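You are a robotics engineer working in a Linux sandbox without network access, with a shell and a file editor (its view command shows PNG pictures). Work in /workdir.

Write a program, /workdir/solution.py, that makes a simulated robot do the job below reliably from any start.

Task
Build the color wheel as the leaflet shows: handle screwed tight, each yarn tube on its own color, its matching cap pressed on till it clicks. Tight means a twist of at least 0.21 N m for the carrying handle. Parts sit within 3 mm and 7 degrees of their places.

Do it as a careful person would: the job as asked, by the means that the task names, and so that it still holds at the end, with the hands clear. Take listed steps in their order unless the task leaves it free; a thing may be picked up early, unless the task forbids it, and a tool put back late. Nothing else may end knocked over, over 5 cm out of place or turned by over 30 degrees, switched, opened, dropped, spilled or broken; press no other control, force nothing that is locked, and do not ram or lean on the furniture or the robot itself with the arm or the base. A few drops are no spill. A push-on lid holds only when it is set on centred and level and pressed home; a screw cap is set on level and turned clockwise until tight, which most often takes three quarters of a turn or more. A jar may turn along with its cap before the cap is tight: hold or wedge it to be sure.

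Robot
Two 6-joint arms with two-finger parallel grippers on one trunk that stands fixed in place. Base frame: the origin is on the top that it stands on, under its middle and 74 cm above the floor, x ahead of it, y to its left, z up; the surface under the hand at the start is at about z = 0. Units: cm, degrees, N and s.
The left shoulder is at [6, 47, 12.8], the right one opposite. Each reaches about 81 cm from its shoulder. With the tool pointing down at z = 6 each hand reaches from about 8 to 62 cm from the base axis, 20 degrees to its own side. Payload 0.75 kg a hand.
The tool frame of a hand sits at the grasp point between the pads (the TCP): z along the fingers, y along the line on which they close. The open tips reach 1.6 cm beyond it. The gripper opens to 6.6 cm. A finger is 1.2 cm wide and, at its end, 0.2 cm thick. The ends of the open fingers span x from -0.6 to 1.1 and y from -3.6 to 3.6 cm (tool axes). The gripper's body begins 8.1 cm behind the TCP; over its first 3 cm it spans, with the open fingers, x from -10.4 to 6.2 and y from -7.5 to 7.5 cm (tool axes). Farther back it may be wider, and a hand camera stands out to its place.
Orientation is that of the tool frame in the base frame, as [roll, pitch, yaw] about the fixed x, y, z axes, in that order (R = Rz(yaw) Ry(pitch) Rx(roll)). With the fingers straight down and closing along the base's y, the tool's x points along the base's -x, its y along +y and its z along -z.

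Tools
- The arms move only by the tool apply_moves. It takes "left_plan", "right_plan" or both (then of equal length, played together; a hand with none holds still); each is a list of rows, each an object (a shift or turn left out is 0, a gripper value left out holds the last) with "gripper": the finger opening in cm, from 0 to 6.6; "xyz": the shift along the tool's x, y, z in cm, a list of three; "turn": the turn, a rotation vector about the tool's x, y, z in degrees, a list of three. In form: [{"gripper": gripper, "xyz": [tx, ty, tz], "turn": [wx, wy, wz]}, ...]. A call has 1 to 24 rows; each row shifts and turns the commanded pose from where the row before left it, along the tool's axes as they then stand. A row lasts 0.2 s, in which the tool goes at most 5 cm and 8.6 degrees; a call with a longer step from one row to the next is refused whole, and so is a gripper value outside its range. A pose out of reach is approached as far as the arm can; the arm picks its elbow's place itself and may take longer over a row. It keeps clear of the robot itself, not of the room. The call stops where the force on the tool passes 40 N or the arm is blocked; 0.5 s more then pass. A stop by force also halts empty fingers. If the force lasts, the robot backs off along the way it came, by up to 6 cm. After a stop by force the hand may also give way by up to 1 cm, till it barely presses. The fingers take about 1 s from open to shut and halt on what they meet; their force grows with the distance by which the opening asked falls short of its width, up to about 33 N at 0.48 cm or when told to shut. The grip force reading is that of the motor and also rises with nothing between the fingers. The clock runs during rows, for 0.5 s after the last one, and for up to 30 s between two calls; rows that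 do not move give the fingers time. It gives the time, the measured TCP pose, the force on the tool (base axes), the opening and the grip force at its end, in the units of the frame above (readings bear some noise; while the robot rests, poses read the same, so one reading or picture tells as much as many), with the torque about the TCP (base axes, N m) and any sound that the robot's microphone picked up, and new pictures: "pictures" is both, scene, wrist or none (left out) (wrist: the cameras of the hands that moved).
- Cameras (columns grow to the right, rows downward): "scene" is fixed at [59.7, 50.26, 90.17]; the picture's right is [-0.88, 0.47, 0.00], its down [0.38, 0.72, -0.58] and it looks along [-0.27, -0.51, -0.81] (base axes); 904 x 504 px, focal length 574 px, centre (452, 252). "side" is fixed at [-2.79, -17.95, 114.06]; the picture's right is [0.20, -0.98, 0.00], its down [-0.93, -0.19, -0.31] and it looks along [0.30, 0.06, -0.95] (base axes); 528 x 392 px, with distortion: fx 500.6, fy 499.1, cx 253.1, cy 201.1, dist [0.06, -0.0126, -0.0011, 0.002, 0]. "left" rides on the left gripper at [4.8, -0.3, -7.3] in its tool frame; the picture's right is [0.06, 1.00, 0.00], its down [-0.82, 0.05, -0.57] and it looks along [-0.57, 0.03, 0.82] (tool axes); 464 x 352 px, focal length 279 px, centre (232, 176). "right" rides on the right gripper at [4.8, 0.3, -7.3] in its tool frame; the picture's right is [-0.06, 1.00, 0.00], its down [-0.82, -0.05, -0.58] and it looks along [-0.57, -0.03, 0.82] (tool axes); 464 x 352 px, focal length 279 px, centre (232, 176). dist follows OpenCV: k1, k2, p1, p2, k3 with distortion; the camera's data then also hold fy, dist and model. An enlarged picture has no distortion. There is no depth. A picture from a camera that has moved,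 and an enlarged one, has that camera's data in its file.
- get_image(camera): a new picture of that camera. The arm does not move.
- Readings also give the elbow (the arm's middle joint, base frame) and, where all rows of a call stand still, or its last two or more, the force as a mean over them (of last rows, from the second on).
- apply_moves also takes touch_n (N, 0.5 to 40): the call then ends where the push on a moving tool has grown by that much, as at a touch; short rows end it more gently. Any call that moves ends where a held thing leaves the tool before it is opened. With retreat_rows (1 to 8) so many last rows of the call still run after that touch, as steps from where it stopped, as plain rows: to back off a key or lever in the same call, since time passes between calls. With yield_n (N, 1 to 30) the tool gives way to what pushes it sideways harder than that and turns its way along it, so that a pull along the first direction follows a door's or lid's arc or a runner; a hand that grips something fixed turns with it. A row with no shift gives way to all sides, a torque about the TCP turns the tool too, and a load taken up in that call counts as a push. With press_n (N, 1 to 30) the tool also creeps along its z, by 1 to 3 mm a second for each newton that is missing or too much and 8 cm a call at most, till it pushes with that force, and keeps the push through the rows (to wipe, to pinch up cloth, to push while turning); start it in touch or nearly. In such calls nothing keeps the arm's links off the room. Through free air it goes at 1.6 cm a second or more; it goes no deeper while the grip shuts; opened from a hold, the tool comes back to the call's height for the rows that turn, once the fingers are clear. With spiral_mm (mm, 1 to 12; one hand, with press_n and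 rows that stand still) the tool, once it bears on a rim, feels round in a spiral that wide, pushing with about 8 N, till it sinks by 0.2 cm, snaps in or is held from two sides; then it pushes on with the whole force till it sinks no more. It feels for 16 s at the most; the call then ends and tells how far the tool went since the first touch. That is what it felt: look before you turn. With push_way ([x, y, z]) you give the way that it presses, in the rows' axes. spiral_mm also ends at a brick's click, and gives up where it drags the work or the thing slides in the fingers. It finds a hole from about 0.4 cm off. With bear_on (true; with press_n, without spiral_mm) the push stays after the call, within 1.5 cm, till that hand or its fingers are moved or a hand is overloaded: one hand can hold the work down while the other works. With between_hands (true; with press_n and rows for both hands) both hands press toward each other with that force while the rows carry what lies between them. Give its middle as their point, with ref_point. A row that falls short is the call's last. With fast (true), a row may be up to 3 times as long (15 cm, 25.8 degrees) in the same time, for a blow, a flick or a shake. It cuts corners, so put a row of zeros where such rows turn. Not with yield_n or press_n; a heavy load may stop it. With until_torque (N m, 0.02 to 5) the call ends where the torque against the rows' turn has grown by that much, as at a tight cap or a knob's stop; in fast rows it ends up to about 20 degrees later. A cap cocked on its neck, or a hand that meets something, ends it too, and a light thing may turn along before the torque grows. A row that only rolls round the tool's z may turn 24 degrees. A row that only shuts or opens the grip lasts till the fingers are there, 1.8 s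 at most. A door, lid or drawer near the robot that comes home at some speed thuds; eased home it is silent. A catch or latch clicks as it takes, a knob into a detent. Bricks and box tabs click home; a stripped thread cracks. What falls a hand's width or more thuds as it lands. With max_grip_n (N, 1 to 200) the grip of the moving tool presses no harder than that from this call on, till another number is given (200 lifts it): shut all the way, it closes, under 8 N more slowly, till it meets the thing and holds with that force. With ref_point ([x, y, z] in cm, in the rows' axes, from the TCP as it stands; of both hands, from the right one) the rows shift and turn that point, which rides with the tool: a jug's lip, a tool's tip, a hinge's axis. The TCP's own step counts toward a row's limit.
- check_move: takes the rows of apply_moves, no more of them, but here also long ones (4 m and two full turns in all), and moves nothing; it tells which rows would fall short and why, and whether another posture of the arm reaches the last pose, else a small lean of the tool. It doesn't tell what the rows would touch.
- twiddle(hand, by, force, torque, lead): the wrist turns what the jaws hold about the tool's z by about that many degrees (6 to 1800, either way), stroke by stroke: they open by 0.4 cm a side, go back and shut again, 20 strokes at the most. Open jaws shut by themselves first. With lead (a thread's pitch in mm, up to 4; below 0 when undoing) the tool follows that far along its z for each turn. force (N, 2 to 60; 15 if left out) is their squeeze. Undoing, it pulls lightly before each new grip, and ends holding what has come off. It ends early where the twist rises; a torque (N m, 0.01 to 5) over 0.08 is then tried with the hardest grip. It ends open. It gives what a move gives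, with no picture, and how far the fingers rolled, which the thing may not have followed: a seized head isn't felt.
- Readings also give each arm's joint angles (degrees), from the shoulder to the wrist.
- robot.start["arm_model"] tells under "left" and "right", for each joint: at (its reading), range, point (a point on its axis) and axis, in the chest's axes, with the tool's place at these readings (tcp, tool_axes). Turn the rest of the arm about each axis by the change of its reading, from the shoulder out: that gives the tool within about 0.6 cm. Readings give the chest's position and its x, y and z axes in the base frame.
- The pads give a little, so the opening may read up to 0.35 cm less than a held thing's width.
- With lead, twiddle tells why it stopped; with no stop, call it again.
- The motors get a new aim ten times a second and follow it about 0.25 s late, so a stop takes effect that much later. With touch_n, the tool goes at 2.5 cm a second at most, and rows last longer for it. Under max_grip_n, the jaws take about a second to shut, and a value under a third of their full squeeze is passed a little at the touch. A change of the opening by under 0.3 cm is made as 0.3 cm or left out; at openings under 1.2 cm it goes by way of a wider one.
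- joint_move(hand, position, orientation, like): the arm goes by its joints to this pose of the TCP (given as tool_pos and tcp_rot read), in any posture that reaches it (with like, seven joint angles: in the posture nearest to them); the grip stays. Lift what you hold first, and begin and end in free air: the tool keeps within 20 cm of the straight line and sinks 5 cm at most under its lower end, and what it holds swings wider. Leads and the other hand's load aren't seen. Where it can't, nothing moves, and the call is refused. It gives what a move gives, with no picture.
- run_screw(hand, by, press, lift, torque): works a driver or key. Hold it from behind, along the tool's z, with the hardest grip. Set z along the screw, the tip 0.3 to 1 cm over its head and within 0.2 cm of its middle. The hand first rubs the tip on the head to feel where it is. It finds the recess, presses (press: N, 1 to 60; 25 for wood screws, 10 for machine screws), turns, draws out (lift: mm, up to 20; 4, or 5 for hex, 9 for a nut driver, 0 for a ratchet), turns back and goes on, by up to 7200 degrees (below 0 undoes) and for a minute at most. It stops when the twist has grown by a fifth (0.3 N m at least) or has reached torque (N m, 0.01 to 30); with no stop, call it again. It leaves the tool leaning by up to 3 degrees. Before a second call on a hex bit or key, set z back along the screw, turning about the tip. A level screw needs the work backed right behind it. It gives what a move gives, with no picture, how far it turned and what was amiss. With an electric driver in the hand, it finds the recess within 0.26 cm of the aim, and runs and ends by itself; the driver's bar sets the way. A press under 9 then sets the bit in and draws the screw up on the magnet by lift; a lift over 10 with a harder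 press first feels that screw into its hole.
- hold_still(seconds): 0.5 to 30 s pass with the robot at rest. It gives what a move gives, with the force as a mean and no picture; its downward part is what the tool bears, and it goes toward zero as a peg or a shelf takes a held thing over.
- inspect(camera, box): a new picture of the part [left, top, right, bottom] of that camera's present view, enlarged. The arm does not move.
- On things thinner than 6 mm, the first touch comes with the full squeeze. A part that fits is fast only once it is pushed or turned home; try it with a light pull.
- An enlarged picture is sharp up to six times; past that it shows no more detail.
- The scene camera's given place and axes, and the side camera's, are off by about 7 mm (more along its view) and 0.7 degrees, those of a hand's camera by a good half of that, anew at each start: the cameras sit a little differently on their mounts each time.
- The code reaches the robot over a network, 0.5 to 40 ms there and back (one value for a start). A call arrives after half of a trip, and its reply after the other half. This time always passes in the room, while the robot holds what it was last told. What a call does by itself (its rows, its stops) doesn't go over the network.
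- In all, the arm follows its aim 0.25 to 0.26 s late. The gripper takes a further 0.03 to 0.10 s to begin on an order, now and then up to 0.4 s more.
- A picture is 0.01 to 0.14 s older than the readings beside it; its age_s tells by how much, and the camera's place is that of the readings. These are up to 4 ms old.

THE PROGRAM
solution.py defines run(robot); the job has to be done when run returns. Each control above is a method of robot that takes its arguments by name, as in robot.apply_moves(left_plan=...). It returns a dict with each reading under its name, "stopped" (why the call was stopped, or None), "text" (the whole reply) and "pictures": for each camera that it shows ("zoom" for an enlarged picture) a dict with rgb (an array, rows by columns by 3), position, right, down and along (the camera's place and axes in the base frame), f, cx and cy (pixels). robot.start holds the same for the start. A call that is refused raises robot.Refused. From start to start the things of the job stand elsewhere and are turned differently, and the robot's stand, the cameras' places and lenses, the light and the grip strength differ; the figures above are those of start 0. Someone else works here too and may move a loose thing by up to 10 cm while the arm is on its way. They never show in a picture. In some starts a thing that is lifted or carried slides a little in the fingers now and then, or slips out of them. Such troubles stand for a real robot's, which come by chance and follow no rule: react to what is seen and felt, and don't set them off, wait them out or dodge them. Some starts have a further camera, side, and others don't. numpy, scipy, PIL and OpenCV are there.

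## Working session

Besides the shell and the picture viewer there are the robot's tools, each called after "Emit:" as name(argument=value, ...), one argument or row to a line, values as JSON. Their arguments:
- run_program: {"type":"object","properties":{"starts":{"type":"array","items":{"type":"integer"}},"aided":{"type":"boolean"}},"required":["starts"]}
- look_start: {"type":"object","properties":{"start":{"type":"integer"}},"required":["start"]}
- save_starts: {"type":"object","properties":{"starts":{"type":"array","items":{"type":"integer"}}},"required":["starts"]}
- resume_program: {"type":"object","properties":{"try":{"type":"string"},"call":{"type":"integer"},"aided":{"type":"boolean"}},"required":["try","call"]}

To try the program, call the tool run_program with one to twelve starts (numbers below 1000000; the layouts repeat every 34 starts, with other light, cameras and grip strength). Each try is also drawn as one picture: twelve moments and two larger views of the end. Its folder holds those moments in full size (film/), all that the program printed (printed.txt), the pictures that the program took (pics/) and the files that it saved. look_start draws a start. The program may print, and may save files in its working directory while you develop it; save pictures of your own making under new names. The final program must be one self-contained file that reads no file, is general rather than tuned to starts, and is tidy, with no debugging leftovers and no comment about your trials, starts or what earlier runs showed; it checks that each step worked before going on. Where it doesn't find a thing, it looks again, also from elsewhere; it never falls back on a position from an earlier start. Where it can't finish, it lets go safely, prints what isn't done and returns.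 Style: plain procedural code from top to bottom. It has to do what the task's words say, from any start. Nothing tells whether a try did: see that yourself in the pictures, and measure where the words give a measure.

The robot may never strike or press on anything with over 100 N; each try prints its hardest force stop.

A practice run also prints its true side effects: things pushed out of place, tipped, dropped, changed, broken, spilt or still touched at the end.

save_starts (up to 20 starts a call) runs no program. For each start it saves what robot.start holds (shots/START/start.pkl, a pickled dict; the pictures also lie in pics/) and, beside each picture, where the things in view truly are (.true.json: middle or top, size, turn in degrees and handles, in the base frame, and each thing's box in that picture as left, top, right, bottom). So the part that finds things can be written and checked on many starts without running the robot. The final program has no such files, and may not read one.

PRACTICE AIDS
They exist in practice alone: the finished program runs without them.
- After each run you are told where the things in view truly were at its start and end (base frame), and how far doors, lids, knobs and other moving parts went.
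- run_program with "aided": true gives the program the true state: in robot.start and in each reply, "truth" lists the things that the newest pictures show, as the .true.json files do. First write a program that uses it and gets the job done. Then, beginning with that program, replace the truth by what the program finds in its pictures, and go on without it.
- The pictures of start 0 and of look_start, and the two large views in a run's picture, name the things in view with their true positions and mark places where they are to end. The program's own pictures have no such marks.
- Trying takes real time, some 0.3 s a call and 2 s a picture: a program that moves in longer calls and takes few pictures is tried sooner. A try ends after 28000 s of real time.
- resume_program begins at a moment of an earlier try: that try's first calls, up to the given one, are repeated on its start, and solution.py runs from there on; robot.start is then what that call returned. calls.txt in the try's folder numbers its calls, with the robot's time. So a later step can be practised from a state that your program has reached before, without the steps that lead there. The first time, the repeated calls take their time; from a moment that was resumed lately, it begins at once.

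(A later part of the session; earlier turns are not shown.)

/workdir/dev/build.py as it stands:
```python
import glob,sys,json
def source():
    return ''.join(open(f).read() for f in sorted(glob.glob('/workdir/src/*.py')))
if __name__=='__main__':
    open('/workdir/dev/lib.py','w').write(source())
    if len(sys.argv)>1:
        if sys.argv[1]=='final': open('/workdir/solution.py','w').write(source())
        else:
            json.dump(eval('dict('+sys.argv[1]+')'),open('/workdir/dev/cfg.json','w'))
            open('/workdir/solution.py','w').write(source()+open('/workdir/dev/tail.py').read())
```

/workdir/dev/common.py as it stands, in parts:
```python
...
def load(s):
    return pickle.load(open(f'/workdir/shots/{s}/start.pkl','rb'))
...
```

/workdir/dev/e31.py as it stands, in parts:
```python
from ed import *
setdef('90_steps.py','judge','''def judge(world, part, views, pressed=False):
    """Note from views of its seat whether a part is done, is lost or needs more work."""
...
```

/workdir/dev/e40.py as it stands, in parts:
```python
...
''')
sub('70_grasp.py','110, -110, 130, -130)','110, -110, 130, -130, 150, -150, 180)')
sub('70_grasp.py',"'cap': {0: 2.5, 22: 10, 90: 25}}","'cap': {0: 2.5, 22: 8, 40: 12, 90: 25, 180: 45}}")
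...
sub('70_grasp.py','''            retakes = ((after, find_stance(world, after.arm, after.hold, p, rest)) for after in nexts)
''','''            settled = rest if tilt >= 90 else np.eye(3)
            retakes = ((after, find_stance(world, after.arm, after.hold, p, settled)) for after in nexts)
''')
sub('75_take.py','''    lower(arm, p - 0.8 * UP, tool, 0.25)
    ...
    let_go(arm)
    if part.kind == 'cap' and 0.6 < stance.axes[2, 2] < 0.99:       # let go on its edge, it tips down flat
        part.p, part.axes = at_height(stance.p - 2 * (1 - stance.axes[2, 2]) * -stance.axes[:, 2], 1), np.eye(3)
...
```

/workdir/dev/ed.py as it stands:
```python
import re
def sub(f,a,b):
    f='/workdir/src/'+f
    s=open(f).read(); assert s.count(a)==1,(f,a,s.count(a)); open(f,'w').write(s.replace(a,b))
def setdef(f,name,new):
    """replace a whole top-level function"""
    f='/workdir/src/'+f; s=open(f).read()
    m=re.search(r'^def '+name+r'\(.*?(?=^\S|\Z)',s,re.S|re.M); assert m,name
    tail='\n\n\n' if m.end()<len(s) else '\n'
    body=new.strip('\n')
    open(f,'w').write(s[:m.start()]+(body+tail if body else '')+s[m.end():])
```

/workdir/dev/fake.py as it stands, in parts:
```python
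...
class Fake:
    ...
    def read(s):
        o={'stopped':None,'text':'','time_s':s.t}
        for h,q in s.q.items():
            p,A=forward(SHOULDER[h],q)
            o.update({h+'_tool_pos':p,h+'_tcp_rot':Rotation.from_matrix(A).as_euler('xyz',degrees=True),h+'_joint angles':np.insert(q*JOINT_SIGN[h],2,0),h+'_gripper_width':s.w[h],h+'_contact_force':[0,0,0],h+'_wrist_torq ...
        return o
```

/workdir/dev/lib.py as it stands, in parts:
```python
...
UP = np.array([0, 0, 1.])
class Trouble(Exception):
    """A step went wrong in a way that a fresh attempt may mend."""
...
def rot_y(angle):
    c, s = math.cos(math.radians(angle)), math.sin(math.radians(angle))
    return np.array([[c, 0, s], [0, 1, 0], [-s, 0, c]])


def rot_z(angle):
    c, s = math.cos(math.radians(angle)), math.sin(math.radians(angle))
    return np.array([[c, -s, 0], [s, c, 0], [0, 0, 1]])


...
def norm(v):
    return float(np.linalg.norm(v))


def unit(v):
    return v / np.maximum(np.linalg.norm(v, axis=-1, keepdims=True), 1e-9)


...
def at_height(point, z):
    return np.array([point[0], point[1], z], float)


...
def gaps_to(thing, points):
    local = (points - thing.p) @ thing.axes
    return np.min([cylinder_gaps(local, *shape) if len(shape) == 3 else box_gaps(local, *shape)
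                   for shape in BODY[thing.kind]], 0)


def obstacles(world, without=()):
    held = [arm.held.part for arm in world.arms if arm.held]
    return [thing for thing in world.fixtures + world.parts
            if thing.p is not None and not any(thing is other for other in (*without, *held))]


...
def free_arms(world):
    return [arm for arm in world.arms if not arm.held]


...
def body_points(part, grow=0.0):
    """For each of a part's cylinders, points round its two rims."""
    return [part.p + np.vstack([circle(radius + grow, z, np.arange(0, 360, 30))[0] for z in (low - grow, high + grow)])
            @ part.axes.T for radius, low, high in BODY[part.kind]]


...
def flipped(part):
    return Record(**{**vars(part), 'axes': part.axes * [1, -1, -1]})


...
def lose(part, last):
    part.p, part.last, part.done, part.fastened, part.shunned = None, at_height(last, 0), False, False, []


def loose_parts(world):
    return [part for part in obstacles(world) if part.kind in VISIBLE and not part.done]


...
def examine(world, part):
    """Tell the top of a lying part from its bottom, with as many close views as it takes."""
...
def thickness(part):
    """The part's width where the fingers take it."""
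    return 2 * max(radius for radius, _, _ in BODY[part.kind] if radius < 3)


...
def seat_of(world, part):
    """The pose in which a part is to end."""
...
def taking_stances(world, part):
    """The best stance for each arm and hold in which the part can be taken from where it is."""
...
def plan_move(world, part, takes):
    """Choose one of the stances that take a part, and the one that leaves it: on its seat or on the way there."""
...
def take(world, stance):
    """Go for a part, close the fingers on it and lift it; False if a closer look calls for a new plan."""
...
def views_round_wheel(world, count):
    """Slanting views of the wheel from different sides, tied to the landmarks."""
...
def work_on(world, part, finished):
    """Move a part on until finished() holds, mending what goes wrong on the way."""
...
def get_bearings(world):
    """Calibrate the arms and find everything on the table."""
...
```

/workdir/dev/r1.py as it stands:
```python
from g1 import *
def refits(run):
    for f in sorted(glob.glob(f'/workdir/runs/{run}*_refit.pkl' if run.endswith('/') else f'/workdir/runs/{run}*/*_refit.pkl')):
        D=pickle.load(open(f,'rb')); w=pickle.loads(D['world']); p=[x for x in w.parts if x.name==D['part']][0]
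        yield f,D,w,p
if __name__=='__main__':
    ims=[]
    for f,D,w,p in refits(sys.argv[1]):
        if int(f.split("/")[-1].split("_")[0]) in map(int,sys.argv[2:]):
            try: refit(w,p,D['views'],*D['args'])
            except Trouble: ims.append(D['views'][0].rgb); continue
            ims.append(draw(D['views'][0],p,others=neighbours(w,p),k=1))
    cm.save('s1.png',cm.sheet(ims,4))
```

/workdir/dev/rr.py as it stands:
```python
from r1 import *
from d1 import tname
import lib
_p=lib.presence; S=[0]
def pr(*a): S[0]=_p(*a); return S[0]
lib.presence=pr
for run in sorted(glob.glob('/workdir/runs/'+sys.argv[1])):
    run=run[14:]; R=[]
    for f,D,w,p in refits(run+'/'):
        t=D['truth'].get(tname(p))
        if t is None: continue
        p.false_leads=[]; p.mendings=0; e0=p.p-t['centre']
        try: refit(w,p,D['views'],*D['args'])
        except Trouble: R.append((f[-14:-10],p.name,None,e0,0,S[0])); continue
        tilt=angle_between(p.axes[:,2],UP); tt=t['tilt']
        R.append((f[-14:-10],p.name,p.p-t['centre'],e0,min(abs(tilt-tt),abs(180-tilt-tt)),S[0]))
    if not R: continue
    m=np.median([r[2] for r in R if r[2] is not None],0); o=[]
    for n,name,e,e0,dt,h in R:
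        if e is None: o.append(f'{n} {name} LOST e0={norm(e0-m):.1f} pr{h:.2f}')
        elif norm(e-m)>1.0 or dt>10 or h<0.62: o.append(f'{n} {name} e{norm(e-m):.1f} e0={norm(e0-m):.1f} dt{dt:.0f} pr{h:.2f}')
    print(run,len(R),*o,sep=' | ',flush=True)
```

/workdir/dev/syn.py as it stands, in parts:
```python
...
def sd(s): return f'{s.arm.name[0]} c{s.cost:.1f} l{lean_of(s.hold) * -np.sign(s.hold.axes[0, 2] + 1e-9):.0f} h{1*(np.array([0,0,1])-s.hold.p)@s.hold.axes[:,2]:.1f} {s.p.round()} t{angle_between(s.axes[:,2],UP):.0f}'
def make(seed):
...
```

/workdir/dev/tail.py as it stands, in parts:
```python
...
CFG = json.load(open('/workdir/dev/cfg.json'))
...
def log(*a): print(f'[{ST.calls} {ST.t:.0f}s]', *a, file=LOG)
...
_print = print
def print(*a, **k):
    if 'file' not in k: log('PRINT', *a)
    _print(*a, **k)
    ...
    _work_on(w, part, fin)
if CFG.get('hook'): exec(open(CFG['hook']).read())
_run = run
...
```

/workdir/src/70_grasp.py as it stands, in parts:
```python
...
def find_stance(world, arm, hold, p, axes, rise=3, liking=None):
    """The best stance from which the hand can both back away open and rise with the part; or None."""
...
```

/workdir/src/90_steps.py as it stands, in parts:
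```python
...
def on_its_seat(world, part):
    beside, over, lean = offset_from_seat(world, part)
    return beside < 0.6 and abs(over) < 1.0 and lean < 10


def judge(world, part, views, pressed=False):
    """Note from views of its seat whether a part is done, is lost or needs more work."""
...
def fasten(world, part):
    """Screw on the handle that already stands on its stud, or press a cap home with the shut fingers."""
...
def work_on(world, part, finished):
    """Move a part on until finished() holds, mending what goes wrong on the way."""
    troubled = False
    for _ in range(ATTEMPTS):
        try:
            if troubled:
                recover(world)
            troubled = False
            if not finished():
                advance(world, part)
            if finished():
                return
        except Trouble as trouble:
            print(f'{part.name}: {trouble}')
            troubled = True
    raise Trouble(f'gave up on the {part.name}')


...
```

```bash
cd /workdir/dev; python - <<'EOF'
s=open('e40.py').read()
a=s.index("    if part.kind == 'cap' and 0.6 < stance")
s=s[:a]+'''    if part.kind == 'cap' and part.axes[2, 2] > 0.6:    # let go on its edge, it tips down flat
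        edge = min(body_points(part)[0], key=lambda point: point[2])
        part.p, part.axes = edge + thickness(part) / 2 * unit(at_height(part.p - edge, 0)) + 0.8 * UP, np.eye(3)
\'\'\')
'''
open('e40.py','w').write(s)
EOF
python e40.py && python build.py && cat > syn2.py <<'EOF'
from syn import *
def test2(seed):
    rng=np.random.default_rng(seed); w=make(seed)
    for p in w.parts[3:9]: p.p,p.axes=seat_of(w,p); p.done=True
    for p in w.parts[9:12]:
        tilt=rng.choice([90,180])
        while True:
            c=np.array([rng.uniform(10,50),rng.uniform(-40,40),0]); z=0
            for B in w.fixtures:
                if B.kind=='board' and gaps_to(B,c+0.4*UP)<0: z=0.8
            if norm((c-w.wheel)[:2])<10.5: z=1
            p.p,p.axes=at_height(c,z+(1.55 if tilt==90 else 0.8)),rot_z(rng.uniform(0,360))@rot_y(tilt)
            pts=np.vstack(body_points(p)+[p.p])
            if norm((c-w.wheel)[:2])>9 and all(gaps_to(o,pts).min()>-0.01 for o in obstacles(w,[p])): break
        t=time.time(); o=[]; p0=(p.p.round(1),p.axes[:,2].round(1))
        for k in range(6):
            try: a,b,fin=plan_move(w,p,taking_stances(w,p))
            except Trouble as e: o.append('FAIL '+str(e)); break
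            o.append(sd(a)+' > '+sd(b)); p.p,p.axes=b.p,b.axes
            if not fin and p.axes[2,2]>0.6: p.axes=np.eye(3); p.p=at_height(p.p,0.8+0.8*(p.p[2]>2))
            if fin: break
        p.p,p.axes=seat_of(w,p); p.done=True
        print(seed,*p0,f'{time.time()-t:.1f}s',' | '.join(o),flush=True)
for s in range(int(sys.argv[1]),int(sys.argv[2])): test2(s)
EOF
(python syn2.py 0 5 > s_a.txt & python syn2.py 5 10 > s_b.txt; wait); cat s_a.txt s_b.txt | cut -c1-330
```

```text
0 [ 20.8 -36.7   1.6] [ 0.  0. -1.] 11.9s r c4.9 l-130 h0.1 [ 21. -37.   2.] t180 > r c0.2 l-130 h0.1 [ 38. -48.   2.] t90 | r c0.6 l-60 h0.1 [ 38. -48.   2.] t90 > r c0.1 l-60 h0.1 [20. -4.  1.] t22 | l c0.8 l-0 h0.1 [20. -4.  1.] t0 > l c0.8 l-0 h0.1 [37. 13. 10.] t0
0 [ 42.6 -39.8   0.8] [ 0. -0. -1.] 10.4s r c4.7 l-130 h0.1 [ 43. -40.   1.] t180 > r c0.2 l-130 h0.1 [ 38. -48.   2.] t90 | r c0.6 l-60 h0.1 [ 38. -48.   2.] t90 > r c0.1 l-60 h0.1 [20. -4.  1.] t22 | l c0.8 l-0 h0.1 [20. -4.  1.] t0 > l c0.1 l-0 h0.1 [41.  8. 10.] t0
0 [ 39.2 -25.9   1.6] [ 0. -0. -1.] 11.6s r c4.7 l-130 h0.1 [ 39. -26.   2.] t180 > r c0.2 l-130 h0.1 [ 38. -48.   2.] t90 | r c0.6 l-60 h0.1 [ 38. -48.   2.] t90 > r c0.0 l-60 h0.1 [ 10. -10.   1.] t22 | l c1.2 l10 h0.1 [ 10. -10.   1.] t0 > l c0.7 l10 h0.1 [39.  3. 10.] t0
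1 [ 48.  -28.5   1.6] [ 0.9 -0.3  0. ] 3.9s r c3.5 l90 h0.1 [ 48. -28.   2.] t90 > r c0.4 l90 h0.1 [ 42. -48.   2.] t40 | r c0.8 l-0 h0.1 [ 42. -48.   2.] t0 > r c0.2 l-0 h0.1 [27. -5. 10.] t0
1 [26.4  4.   0.8] [ 0.  0. -1.] 0.6s FAIL there is no way to move the orange cap
1 [ 26.1 -23.7   0.8] [-0.  0. -1.] 11.0s r c2.3 l150 h0.1 [ 26. -24.   1.] t180 > r c0.7 l150 h0.1 [ 42. -48.   2.] t90 | r c0.3 l60 h0.1 [ 42. -48.   2.] t90 > r c2.8 l60 h0.1 [ 42. -48.   2.] t0 | r c3.9 l-30 h0.1 [ 42. -48.   1.] t0 > r c1.0 l-30 h0.1 [ 42. -38.   2.] t0 | r c3.6 l-0 h0.1 [ 42. -38.   1.] t0 > r c0.7 l-0 h0.
2 [21.9 25.1  1.6] [ 0.  0. -1.] 12.0s l c2.0 l150 h0.1 [22. 25.  2.] t180 > l c0.8 l150 h0.1 [26. 12.  2.] t90 | l c0.3 l60 h0.1 [26. 12.  2.] t90 > l c0.6 l60 h0.1 [20.  2.  1.] t22 | r c0.8 l-0 h0.1 [20.  2.  1.] t0 > r c0.0 l-0 h0.1 [23. -9. 10.] t0
2 [ 12.2 -18.    1.6] [-0.5 -0.8  0. ] 4.5s r c1.8 l60 h0.1 [ 12. -18.   2.] t90 > r c3.3 l60 h0.1 [24. 10.  2.] t0 | l c3.6 l-0 h0.1 [24. 10.  1.] t0 > l c1.3 l-0 h0.1 [28. -4. 10.] t0
2 [16.  -5.4  1.6] [-0.5 -0.9  0. ] 11.0s r c2.7 l-60 h0.1 [16. -5.  2.] t90 > r c0.1 l-60 h0.1 [ 12. -16.   1.] t22 | r c0.8 l-0 h0.1 [ 12. -16.   1.] t0 > r c0.1 l-0 h0.1 [34. -6. 10.] t0
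3 [19.5 24.1  0.8] [-0. -0. -1.] 11.3s l c4.9 l-130 h0.1 [19. 24.  1.] t180 > l c0.2 l-130 h0.1 [48. 48.  2.] t90 | l c0.5 l-60 h0.1 [48. 48.  2.] t90 > l c0.0 l-60 h0.1 [42. 48.  1.] t22 | l c0.9 l-10 h0.1 [42. 48.  1.] t0 > l c1.0 l-10 h0.1 [41.  2. 10.] t0
3 [13.8 -5.3  1.6] [-1.   0.1  0. ] 12.6s r c4.3 l-60 h0.1 [14. -5.  2.] t90 > r c0.0 l-60 h0.1 [14. -6.  1.] t22 | r c0.8 l-0 h0.1 [14. -6.  1.] t0 > r c1.3 l-0 h0.1 [38. -4. 10.] t0
3 [ 39.4 -30.9   2.4] [-0.8  0.6  0. ] 4.4s r c0.6 l60 h0.1 [ 39. -31.   2.] t90 > r c2.8 l60 h0.1 [ 44. -30.   2.] t0 | r c3.6 l-0 h0.1 [ 44. -30.   1.] t0 > r c0.0 l-0 h0.1 [31. -4. 10.] t0
4 [30.5 38.1  1.6] [ 0.  0. -1.] 16.7s l c4.9 l-130 h0.1 [30. 38.  2.] t180 > l c0.2 l-130 h0.1 [48. 48.  2.] t90 | l c0.5 l-60 h0.1 [48. 48.  2.] t90 > l c0.4 l-60 h0.1 [10. 10.  1.] t22 | r c1.1 l-0 h0.1 [10. 10.  1.] t0 > r c1.0 l-0 h0.1 [28. -7. 10.] t0
4 [34.3 -9.9  0.8] [ 0. -0. -1.] 6.3s r c2.1 l150 h0.1 [ 34. -10.   1.] t180 > r c0.6 l150 h0.1 [ 44. -30.   2.] t90 | r c0.4 l60 h0.1 [ 44. -30.   2.] t90 > r c2.8 l60 h0.1 [ 44. -30.   2.] t0 | r c3.6 l-0 h0.1 [ 44. -30.   1.] t0 > r c0.0 l-0 h0.1 [22. -6. 10.] t0
4 [44.9  3.5  0.8] [ 0. -0. -1.] 18.8s r c2.3 l150 h0.1 [45.  4.  1.] t180 > r c0.6 l150 h0.1 [ 44. -30.   2.] t90 | r c0.5 l-60 h0.1 [ 44. -30.   2.] t90 > r c0.4 l-60 h0.1 [ 10. -10.   1.] t22 | r c0.8 l-0 h0.1 [ 10. -10.   1.] t0 > r c0.4 l-0 h0.1 [20.  0. 10.] t0
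5 [42.3  1.2  0.8] [-0.  0. -1.] 15.1s l c5.4 l-130 h0.1 [42.  1.  1.] t180 > l c0.2 l-130 h0.1 [40. 48.  2.] t90 | l c4.7 l-30 h0.1 [40. 48.  2.] t90 > l c1.0 l-30 h0.1 [16.  6.  1.] t0 | r c0.8 l-0 h0.1 [16.  6.  1.] t0 > r c0.2 l-0 h0.1 [27. -5. 10.] t0
5 [12.2 -9.3  0.8] [-0.  0. -1.] 8.5s r c2.2 l150 h0.1 [12. -9.  1.] t180 > r c0.7 l150 h0.1 [ 42. -48.   2.] t90 | r c0.3 l60 h0.1 [ 42. -48.   2.] t90 > r c2.8 l60 h0.1 [ 42. -48.   2.] t0 | r c3.6 l-0 h0.1 [ 42. -48.   1.] t0 > r c0.1 l-0 h0.1 [32. -9. 10.] t0
5 [29.7 14.1  2.4] [0.9 0.4 0. ] 11.3s l c0.3 l60 h0.1 [30. 14.  2.] t90 > l c0.6 l60 h0.1 [14.  2.  1.] t22 | r c0.8 l-0 h0.1 [14.  2.  1.] t0 > r c0.7 l-0 h0.1 [ 31. -15.  10.] t0
6 [ 23.7 -10.5   1.6] [-0.7  0.7  0. ] 13.7s l c0.5 l60 h0.1 [ 24. -10.   2.] t90 > l c2.9 l60 h0.1 [26. 20.  2.] t0 | l c3.6 l-0 h0.1 [26. 20.  1.] t0 > l c0.8 l-0 h0.1 [48. 48.  1.] t0 | l c1.2 l10 h0.1 [48. 48.  1.] t0 > l c0.5 l10 h0.1 [41.  3. 10.] t0
6 [49.5 10.6  0.8] [-0. -0. -1.] 32.9s l c2.2 l-180 h0.1 [49. 11.  1.] t180 > l c1.5 l-180 h0.1 [16. 18.  1.] t180 | l c2.0 l150 h0.1 [16. 18.  1.] t180 > l c0.7 l150 h0.1 [26. 20.  2.] t90 | l c0.6 l-60 h0.1 [26. 20.  2.] t90 > l c0.2 l-60 h0.1 [12.  2.  1.] t22 | r c1.2 l10 h0.1 [12.  2.  1.] t0 > r c1.1 l10 h0.1 [39. -3. 10.]
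6 [ 44.  -39.3   1.6] [ 0. -0. -1.] 6.3s r c2.0 l150 h0.1 [ 44. -39.   2.] t180 > r c0.6 l150 h0.1 [ 44. -26.   2.] t90 | r c0.4 l60 h0.1 [ 44. -26.   2.] t90 > r c2.8 l60 h0.1 [ 44. -24.   2.] t0 | r c3.6 l-0 h0.1 [ 44. -24.   1.] t0 > r c0.0 l-0 h0.1 [32. -4. 10.] t0
7 [22.  29.9  1.6] [ 0.  0. -1.] 12.4s l c4.9 l-130 h0.1 [22. 30.  2.] t180 > l c0.2 l-130 h0.1 [28. 18.  2.] t90 | l c0.3 l60 h0.1 [28. 18.  2.] t90 > l c0.6 l60 h0.1 [18.  2.  1.] t22 | r c0.8 l-0 h0.1 [18.  2.  1.] t0 > r c0.1 l-0 h0.1 [29. -4. 10.] t0
7 [27.8  0.4  0.8] [-0. -0. -1.] 0.7s FAIL there is no way to move the orange cap
7 [ 18.6 -27.2   0.8] [-0. -0. -1.] 11.8s r c2.1 l150 h0.1 [ 19. -27.   1.] t180 > r c3.9 l150 h0.1 [ 44. -16.   2.] t90 | r c1.2 l-60 h0.1 [ 44. -16.   2.] t90 > r c0.1 l-60 h0.1 [ 40. -24.   1.] t22 | r c0.8 l-0 h0.1 [ 40. -24.   1.] t0 > r c1.0 l-0 h0.1 [ 31. -15.  10.] t0
8 [44.8 -8.7  0.8] [-0.  0. -1.] 13.9s l c4.6 l-130 h0.1 [45. -9.  1.] t180 > l c0.2 l-130 h0.1 [40. 48.  2.] t90 | l c0.3 l60 h0.1 [40. 48.  2.] t90 > l c0.5 l60 h0.1 [36. -6.  1.] t22 | r c0.8 l-0 h0.1 [36. -6.  1.] t0 > r c0.0 l-0 h0.1 [ 26. -18.  10.] t0
8 [ 24.9 -31.4   1.6] [-1.   0.1  0. ] 3.7s r c1.5 l90 h0.1 [ 25. -31.   2.] t90 > r c0.3 l90 h0.1 [ 42. -10.   2.] t40 | r c0.8 l-0 h0.1 [ 42. -10.   1.] t0 > r c0.9 l-0 h0.1 [ 21. -22.  10.] t0
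8 [ 20.3 -25.2   1.8] [ 0.  0. -1.] 0.4s FAIL there is no way to move the yellow cap
9 [21.5  8.3  1.6] [ 0.2 -1.   0. ] 24.3s l c0.3 l110 h0.1 [21.  8.  2.] t90 > l c0.1 l110 h0.1 [48. 42.  2.] t90 | l c0.3 l60 h0.1 [48. 42.  2.] t90 > l c0.7 l60 h0.1 [12.  6.  1.] t22 | r c0.8 l-0 h0.1 [12.  6.  1.] t0 > r c0.3 l-0 h0.1 [25. -0. 10.] t0
9 [ 46.7 -37.9   0.8] [-0.  0. -1.] 24.8s r c2.4 l-180 h0.1 [ 47. -38.   1.] t180 > r c1.5 l-180 h0.1 [ 42. -48.   2.] t180 | r c2.0 l150 h0.1 [ 42. -48.   2.] t180 > r c0.7 l150 h0.1 [ 42. -48.   2.] t90 | r c0.3 l60 h0.1 [ 42. -48.   2.] t90 > r c2.8 l60 h0.1 [ 42. -48.   2.] t0 | r c3.6 l-0 h0.1 [ 42. -48.   1.] t0 > r c0.2 l
9 [49.3 22.8  0.8] [-0.  0. -1.] 17.5s l c2.6 l150 h0.1 [49. 23.  1.] t180 > l c0.9 l150 h0.1 [26. 16.  2.] t90 | l c0.3 l60 h0.1 [26. 16.  2.] t90 > l c0.7 l60 h0.1 [12.  6.  1.] t22 | r c0.8 l-0 h0.1 [12.  6.  1.] t0 > r c0.7 l-0 h0.1 [ 30. -10.  10.] t0
```

```bash
cd /workdir/dev; python - <<'EOF'
from ed import *
sub('70_grasp.py','150, -150, 180)','150, -150, 165, -165, 180)')
sub('70_grasp.py','''            settled = rest if tilt >= 90 else np.eye(3)
            retakes = ((after, find_stance(world, after.arm, after.hold, p, settled)) for after in nexts)
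''','''            settled = (spot + 0.8 * UP, np.eye(3)) if 0 < tilt < 90 else (p, rest)
            retakes = ((after, find_stance(world, after.arm, after.hold, *settled)) for after in nexts)
''')
import pickle,lib
d=pickle.load(open('/workdir/runs/037_start181/0866_cap.pkl','rb')); open('/workdir/runs/037_start181/state_0866.pkl','wb').write(d['world'])
EOF
cat > h_inv.py <<'EOF'
def build(world):
    get_bearings(world)
    g=[p for p in world.parts if p.name=='green cap'][0]
    g.axes=flipped(g).axes; g.oriented=True
    work_on(world,g,lambda: g.axes[2,2]>0.9 and len(free_arms(world))==2)
    g.oriented=False; log('LIE OVER')
    for part in [g]+[p for p in world.parts if p.name in('purple cap','blue cap')]: work_on(world,part,lambda: part.done)
EOF
python build.py "dump=1,state='/workdir/runs/037_start181/state_0866.pkl',hook='/workdir/dev/h_inv.py'"; tail -3 ../runs/037_start181/calls.txt; python rr.py '03[24]*' | tail -3
```

```text
865 1036.2 s inspect
866 1036.2 s get_image
867 1038.2 s apply_moves
032_start122 | 59 | 0793 blue cap e0.1 e0=0.2 dt16 pr0.96 | 0795 blue cap e0.1 e0=0.1 dt16 pr0.96 | 0797 blue cap e0.1 e0=0.1 dt16 pr0.96
032_start130 | 60 | 0144 plate LOST e0=113.0 pr0.44
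034_start181 | 46
```

Emit:
resume_program(
  try="037_start181",
  call=866,
  aided=true,
)

```text
start 181: the program ran to its end; ended at 1370 s after 205 calls; force stops 0; side effects: none; picture: runs/038_start181/film.png
truly, at the start (base frame, cm): color wheel base middle [34.1, -10.6, 4.3], turned -103.0 degrees; long spacer middle [26.6, -25.2, 1.5], turned 176.0 degrees; tube guide plate middle [34.6, -48.2, 2.6], turned -88.0 degrees; red yarn tube middle [44.4, 8.7, 5.6], turned 37.0 degrees; orange yarn tube middle [28.8, 33.2, 5.6], turned -88.0 degrees; yellow yarn tube middle [47.5, 40.4, 1.2], turned 172.0 degrees; green yarn tube middle [35.9, 1.0, 2.0], turned -166.0 degrees; blue yarn tube middle [21.1, 19.0, 5.6], turned -13.0 degrees; purple yarn tube middle [27.1, 26.3, 5.6], turned 168.0 degrees; carrying handle middle [35.9, -31.1, 2.3], turned -117.0 degrees; red tube cap middle [24.8, 6.5, 1.6], turned 93.0 degrees; orange tube cap middle [20.6, 12.8, 1.6], turned -161.0 degrees; yellow tube cap middle [30.1, 6.3, 1.6], turned -163.0 degrees; green tube cap middle [22.0, 34.5, 1.4], turned -7.0 degrees; blue tube cap middle [20.7, 25.3, 1.6], turned 19.0 degrees; purple tube cap middle [26.9, 21.6, 1.6], turned 100.0 degrees
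truly, at the end (base frame, cm): color wheel base middle [34.1, -10.6, 4.3], turned -103.0 degrees; tube guide plate middle [34.1, -10.6, 6.2], turned -43.0 degrees; red yarn tube middle [40.2, -12.0, 5.8], turned -98.0 degrees; orange yarn tube middle [35.9, -16.5, 5.8], turned -124.0 degrees; yellow yarn tube middle [29.9, -15.1, 5.8], turned 153.0 degrees; green yarn tube middle [28.1, -9.2, 5.8], turned -80.0 degrees; blue yarn tube middle [32.2, -4.7, 5.8], turned 17.0 degrees; purple yarn tube middle [38.3, -6.0, 5.8], turned 51.0 degrees; carrying handle middle [34.1, -10.6, 10.5], turned -94.0 degrees; red tube cap middle [40.2, -12.0, 10.0], turned 59.0 degrees; orange tube cap middle [35.9, -16.5, 10.0], turned -172.0 degrees; yellow tube cap middle [29.9, -15.1, 10.0], turned 120.0 degrees; green tube cap middle [28.1, -9.2, 10.0], turned -175.0 degrees; blue tube cap middle [32.2, -4.7, 10.0], turned -15.0 degrees; purple tube cap middle [38.3, -6.0, 10.0], turned 86.0 degrees; wheel parts board middle [32.7, -41.7, 0.8], turned -86.0 degrees
The color wheel is built.
```

```bash
cd /workdir; grep -v "lined up\|gauge \|^\[.*grip\|anchor" runs/038_start181/log.txt | cut -c1-190
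```

```text
[866 0s] wheel [ 33.96 -10.72 -13.  ]
[866 0s] PLAN 22.5s green cap 
    take right c0.5 lean-60 p[ 19.61 -24.07   1.86] w5.5 q[  36.   -5.  145.   45.   43. -115.] 
    put right c0.0 lean-60 p[ 14.   -10.     1.32] w5.5 q[ 81.  40.  78.  -6. 100.  -8.]
[868 1061s] refit green cap [ 19.62 -23.96   1.4 ] up[ 25.7  -51.21   0.35] h26.6 T[19.9, -23.9, 1.6] t90 sh0.95 d[ 0.01  0.12 -0.47]
[870 1063s] refit green cap [ 19.6  -23.94   1.45] up[ 25.76 -51.18   0.22] h26.7 T[19.9, -23.9, 1.6] t90 sh0.93 d[-0.02  0.02  0.06]
[876 1071s] inhand green cap [13.96 -9.63  4.35] up[  0.19 -22.21  52.82] h-121.8 T[14.1, -9.5, 4.4] t157 sh0.91 d[ 0.   -0.02  0.02] 0.9
[884 1077s] lowered [ 0.15 -0.07  0.72] F [-1.3 -4.4  9.4] green cap [ 14.15 -10.07   1.24]
[886 1080s] LIE OVER
[886 1080s] PLAN 0.2s green cap 
    take right c1.0 lean-0 p[14.15 -9.66  0.72] w5.5 q[ 78.  16. 111.   0.  53.   3.] 
    seat right c0.5 lean-0 p[27.92 -9.33 10.  ] w5.5 q[60. 18. 89.  0. 73. 45.]
[888 1083s] refit green cap [14.42 -9.78  0.85] up[-0.   -0.09 57.3 ] h-0.1 T[14.5, -9.8, 0.8] t180 sh0.92 d[ 0.27 -0.12  0.13]
[888 1083s] evidence -1.02
[890 1084s] refit green cap [14.42 -9.81  0.87] up[ 0.   -0.02 57.3 ] h-0.0 T[14.5, -9.8, 0.8] t180 sh0.96 d[ 0.   -0.03  0.03]
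[890 1084s] evidence -1.0
[892 1086s] refit green cap [14.48 -9.87  0.84] up[-0.    0.04 57.3 ] h0.0 T[14.5, -9.8, 0.8] t180 sh0.93 d[ 0.06 -0.06 -0.04]
[892 1086s] evidence -2.0
[892 1086s] PLAN 3.3s green cap 
    take left c2.1 lean150 p[14.48 -9.87  0.84] w5.5 q[ -73.   40.   75.  -32.   52. -105.] 
    put left c0.8 lean150 p[26.   12.    2.35] w5.5 q[ -87.   25.  121.   74.   64. -141.]
[895 1096s] refit green cap [14.47 -9.81  0.61] up[  1.71  -1.33 -57.26] h-21.4 T[14.5, -9.8, 0.8] t180 sh0.90 d[-0.01  0.06 -0.22]
[897 1098s] refit green cap [14.46 -9.82  0.48] up[  2.05  -0.86 -57.26] h-21.8 T[14.5, -9.8, 0.8] t180 sh0.65 d[-0.01 -0.   -0.13]
[903 1106s] inhand green cap [26.44 12.04  5.12] up[57.3   0.09  0.18] h90.4 T[25.9, 12.2, 5.1] t91 sh0.88 d[ 0.06 -0.04  0.27] 0.0
[910 1112s] lowered [0.   0.08 0.8 ] F [-1.7  4.8  8.8] green cap [26.01 12.08  2.36]
[912 1115s] PLAN 20.7s green cap 
    take left c0.6 lean-60 p[26.01 12.08  2.36] w5.5 q[-49.  30.  90. -22.  81. 139.] 
    put left c0.1 lean-60 p[22.    2.    1.32] w5.5 q[-83.  48.  62.  29.  95.  48.]
[914 1140s] refit green cap [25.23 12.26  2.09] up[57.25  1.97  1.37] h-90.4 T[25.5, 12.3, 2.4] t90 sh0.96 d[-0.77  0.17 -0.28]
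[916 1142s] refit green cap [25.19 12.2   2.11] up[57.26  2.07  0.88] h-90.0 T[25.5, 12.3, 2.4] t90 sh0.95 d[-0.04 -0.05  0.02]
[922 1149s] inhand green cap [21.69  1.91  4.44] up[15.55 15.41 52.95] h12.5 T[21.7, 2.0, 4.8] t22 sh0.79 d[ 0.01 -0.03 -0.14] 0.9
[931 1156s] lowered [-0.01 -0.18  0.4 ] F [-0.3 -4.   6.7] green cap [21.99  1.82  0.92]
[933 1159s] PLAN 0.2s green cap 
    take right c2.4 lean-0 p[21.7   1.54  0.4 ] w5.5 q[72. 38. 74.  0. 68. -3.] 
    seat right c0.5 lean-0 p[27.92 -9.33 10.  ] w5.5 q[60. 18. 89.  0. 73. 45.]
[936 1167s] refit green cap [21.49  1.92  0.78] up[-0.02 -0.07 57.3 ] h0.0 T[21.6, 1.9, 0.8] t0 sh0.90 d[-0.21  0.38  0.38]
[938 1169s] refit green cap [21.53  1.95  0.67] up[-0.02 -0.07 57.3 ] h1.0 T[21.6, 1.9, 0.8] t0 sh0.92 d[ 0.04  0.03 -0.11]
[965 1198s] lowered [ 0.07 -0.    0.24] F [-0.2 -0.3  5.9] green cap [27.99 -9.33 10.14]
[968 1200s] heard: snap
[968 1200s] pressed False [-0.1 -0.2 12.5] moved [-0.06 -0.02 -0.2 ] calls 3
[973 1206s] MEASURED True green cap [27.93 -9.37  9.96] up[-0.7   2.29 57.25] h-43.5 T[28.1, -9.2, 10.0] t0 sh0.67/0.94 n2 [ 0.01 -0.04 -0.04]
[976 1211s] refit purple cap [ 10.64 -18.73   1.92] up[-50.53  27.03   0.1 ] h61.9 T[10.9, -18.8, 1.6] t90 sh0.96 d[0.01 0.13 0.01]
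[976 1211s] evidence -0.0
[978 1213s] refit purple cap [ 10.57 -18.71   1.47] up[-50.39  27.26  -0.63] h61.6 T[10.9, -18.8, 1.6] t90 sh0.96 d[-0.07  0.02 -0.45]
[978 1213s] evidence -1.39
[980 1215s] refit purple cap [ 10.57 -18.79   1.51] up[-50.52  27.04  -0.52] h61.8 T[10.9, -18.8, 1.6] t90 sh0.96 d[ 0.   -0.08  0.03]
[980 1215s] evidence -1.77
[980 1215s] PLAN 23.1s purple cap 
    take right c4.5 lean-30 p[ 10.57 -18.79   1.51] w5.5 q[  44.   19.  135.   60.   70. -154.] 
    put right c1.0 lean-30 p[ 16.  -12.    0.8] w5.5 q[74. 33. 89. -0. 88. -1.]
[982 1240s] refit purple cap [ 10.56 -18.77   1.59] up[ 50.57 -26.9   -1.46] h62.1 T[10.9, -18.8, 1.6] t90 sh0.96 d[-0.01  0.02  0.08]
[982 1240s] PLAN 23.8s purple cap 
    take right c0.6 lean-60 p[ 10.56 -18.77   1.59] w5.5 q[  58.    3.  137.   42.   51. -124.] 
    put right c0.0 lean-60 p[ 12.   -14.     1.32] w5.5 q[83. 33. 91. -5. 94. -6.]
[984 1266s] refit purple cap [ 10.57 -18.75   1.5 ] up[ 50.46 -27.14   0.08] h61.7 T[10.9, -18.8, 1.6] t90 sh0.96 d[ 0.01  0.02 -0.08]
[986 1267s] refit purple cap [ 10.52 -18.75   1.49] up[ 50.36 -27.33  -0.02] h61.5 T[10.9, -18.8, 1.6] t90 sh0.95 d[-0.05 -0.01 -0.01]
[992 1274s] inhand purple cap [ 12.09 -13.95   4.35] up[ -0.99 -21.32  53.18] h-123.2 T[12.2, -13.9, 4.5] t22 sh0.78 d[-0.15 -0.03  0.04] 0.7
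[1000 1281s] lowered [0.04 0.04 0.62] F [ 0.1 -0.9 11.9] purple cap [ 12.04 -13.96   1.15]
[1002 1284s] PLAN 0.2s purple cap 
    take right c1.4 lean-0 p[ 12.05 -13.55   0.62] w5.5 q[ 80.  10. 121.   0.  49.   5.] 
    seat right c0.4 lean-0 p[38.18 -6.17 10.  ] w5.5 q[52. 35. 61.  0. 84. -8.]
[1004 1286s] refit purple cap [ 12.13 -13.57   0.77] up[-0.02 -0.08 57.3 ] h-0.0 T[12.2, -13.6, 0.8] t0 sh0.89 d[ 0.08 -0.02  0.15]
[1006 1288s] refit purple cap [ 12.1  -13.54   0.7 ] up[-0.   -0.07 57.3 ] h-0.4 T[12.2, -13.6, 0.8] t0 sh0.92 d[-0.02  0.03 -0.07]
[1029 1313s] lowered [ 0.01 -0.03  0.17] F [0.5 1.9 6.4] purple cap [38.2  -6.19 10.07]
[1030 1314s] heard: snap
[1030 1314s] pressed False [ 3.7  5.6 10.9] moved [ 0.02  0.05 -0.16] calls 1
[1035 1320s] MEASURED True purple cap [38.16 -6.13  9.97] up[-2.    1.67 57.24] h-19.3 T[38.3, -6.0, 10.0] t0 sh0.60/0.98 n2 [-0.03  0.03 -0.03]
[1035 1320s] PLAN 0.7s blue cap 
    take left c0.6 lean10 p[9.87 9.97 0.99] w5.5 q[-83.  10. 121.  -2.  39.   8.] 
    seat left c0.8 lean10 p[32.14 -4.78 10.  ] w5.5 q[-64.  42.  49.   3.  80. -20.]
[1037 1324s] refit blue cap [10.06  9.91  0.53] up[-0.04  0.05 57.3 ] h-25.4 T[10.1, 10.0, 0.8] t0 sh0.96 d[ 0.19 -0.05 -0.46]
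[1037 1324s] evidence 1.75
[1039 1325s] refit blue cap [10.09  9.84  0.43] up[-0.01  0.1  57.3 ] h-0.5 T[10.1, 10.0, 0.8] t0 sh0.96 d[ 0.03 -0.08 -0.1 ]
[1063 1354s] lowered [ 0.03 -0.09  0.19] F [ 2.4 -1.3  6.5] blue cap [32.17 -4.88 10.09]
[1064 1355s] heard: snap
[1064 1355s] pressed False [ 4.3 -4.9 12.1] moved [ 0.06  0.06 -0.17] calls 1
[1069 1363s] MEASURED True blue cap [32.07 -4.75  9.99] up[-1.52  0.02 57.28] h5.5 T[32.2, -4.7, 10.0] t0 sh0.83/0.97 n2 [-0.07  0.03 -0.01]
[1071 1370s] PRINT The color wheel is built.
[1071 1370s] END cpu 114.132240759
```

```bash
cd /workdir/dev; python - <<'EOF'
from ed import *
setdef('90_steps.py','advance','''def blocker_of(world, part):
    """The nearest loose part that may keep the fingers from this one and can itself be taken."""
    nearby = [other for other in loose_parts(world) if other is not part and norm(other.p - part.p) < 12]
    for other in sorted(nearby, key=lambda other: norm(other.p - part.p)):
        if taking_stances(world, other):
            return other
    lose(part, part.p)
    raise Trouble(f'there is no way to take the {part.name}')


def advance(world, part):
    """One move of a part: onto its seat if an arm can put it there, else to a better place."""
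    holder = next((arm for arm in world.arms if arm.held), None)
    part = holder.held.part if holder else part
    if part.p is None:
        raise Trouble(f'the {part.name} is not to be found')
    if not holder and on_its_seat(world, part) and (part.fastened or part.mendings < 2):
        part.mendings += 1
        if part.kind in ('cap', 'handle'):
            return fasten(world, part)
        return judge(world, part, views_round_wheel(world, 2))
    if not (holder or part.oriented or part.kind in ('spacer', 'plate') or part.axes[2, 2] > 0.8):
        examine(world, part)
    takes = [Record(arm=holder, hold=holder.held, cost=0)] if holder else taking_stances(world, part)
    if not takes:
        return advance(world, blocker_of(world, part))
    taking, leaving, final = plan_move(world, part, takes)
    if holder or take(world, taking):
        (seat if final else put_down)(world, leaving)
''')
sub('90_steps.py','''        except Trouble as trouble:
            print(f'{part.name}: {trouble}')''','''        except (Trouble, ValueError) as trouble:
            print(f'{part.name}: {trouble}')''')
sub('90_steps.py','''        build(world)
    except Trouble as trouble:''','''        build(world)
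    except Exception as trouble:''')
s=open('tail.py').read()
s=s.replace("if CFG.get('hook')","""def _tb(name):
    f = globals()[name]
    def g(*a):
        try: return f(*a)
        except Trouble: raise
        except Exception: log('CRASH', traceback.format_exc()); _print('CRASH'); raise
    globals()[name] = g
for _n in ('advance', 'recover', 'get_bearings', 'check_all'): _tb(_n)
if CFG.get('hook')""")
open('tail.py','w').write(s)
EOF
python build.py "dump=1"; python syn.py 20 22; cat res.py; df -h /workdir | tail -1
```

```text
[16, 15] 41.38458609580994
import sys,glob,re
for d in sorted(glob.glob(f'/workdir/runs/{sys.argv[1]}*')):
    L=open(d+'/log.txt').read().split('\n')
    print(d[14:],L[-2][:40])
    for l in L:
        if ('heard' in l and 'snap' not in l) or 'STOP' in l or 'PRINT' in l: print('   ',l[:150])
/dev/vda        252G  8.6G   73G  11% /
```

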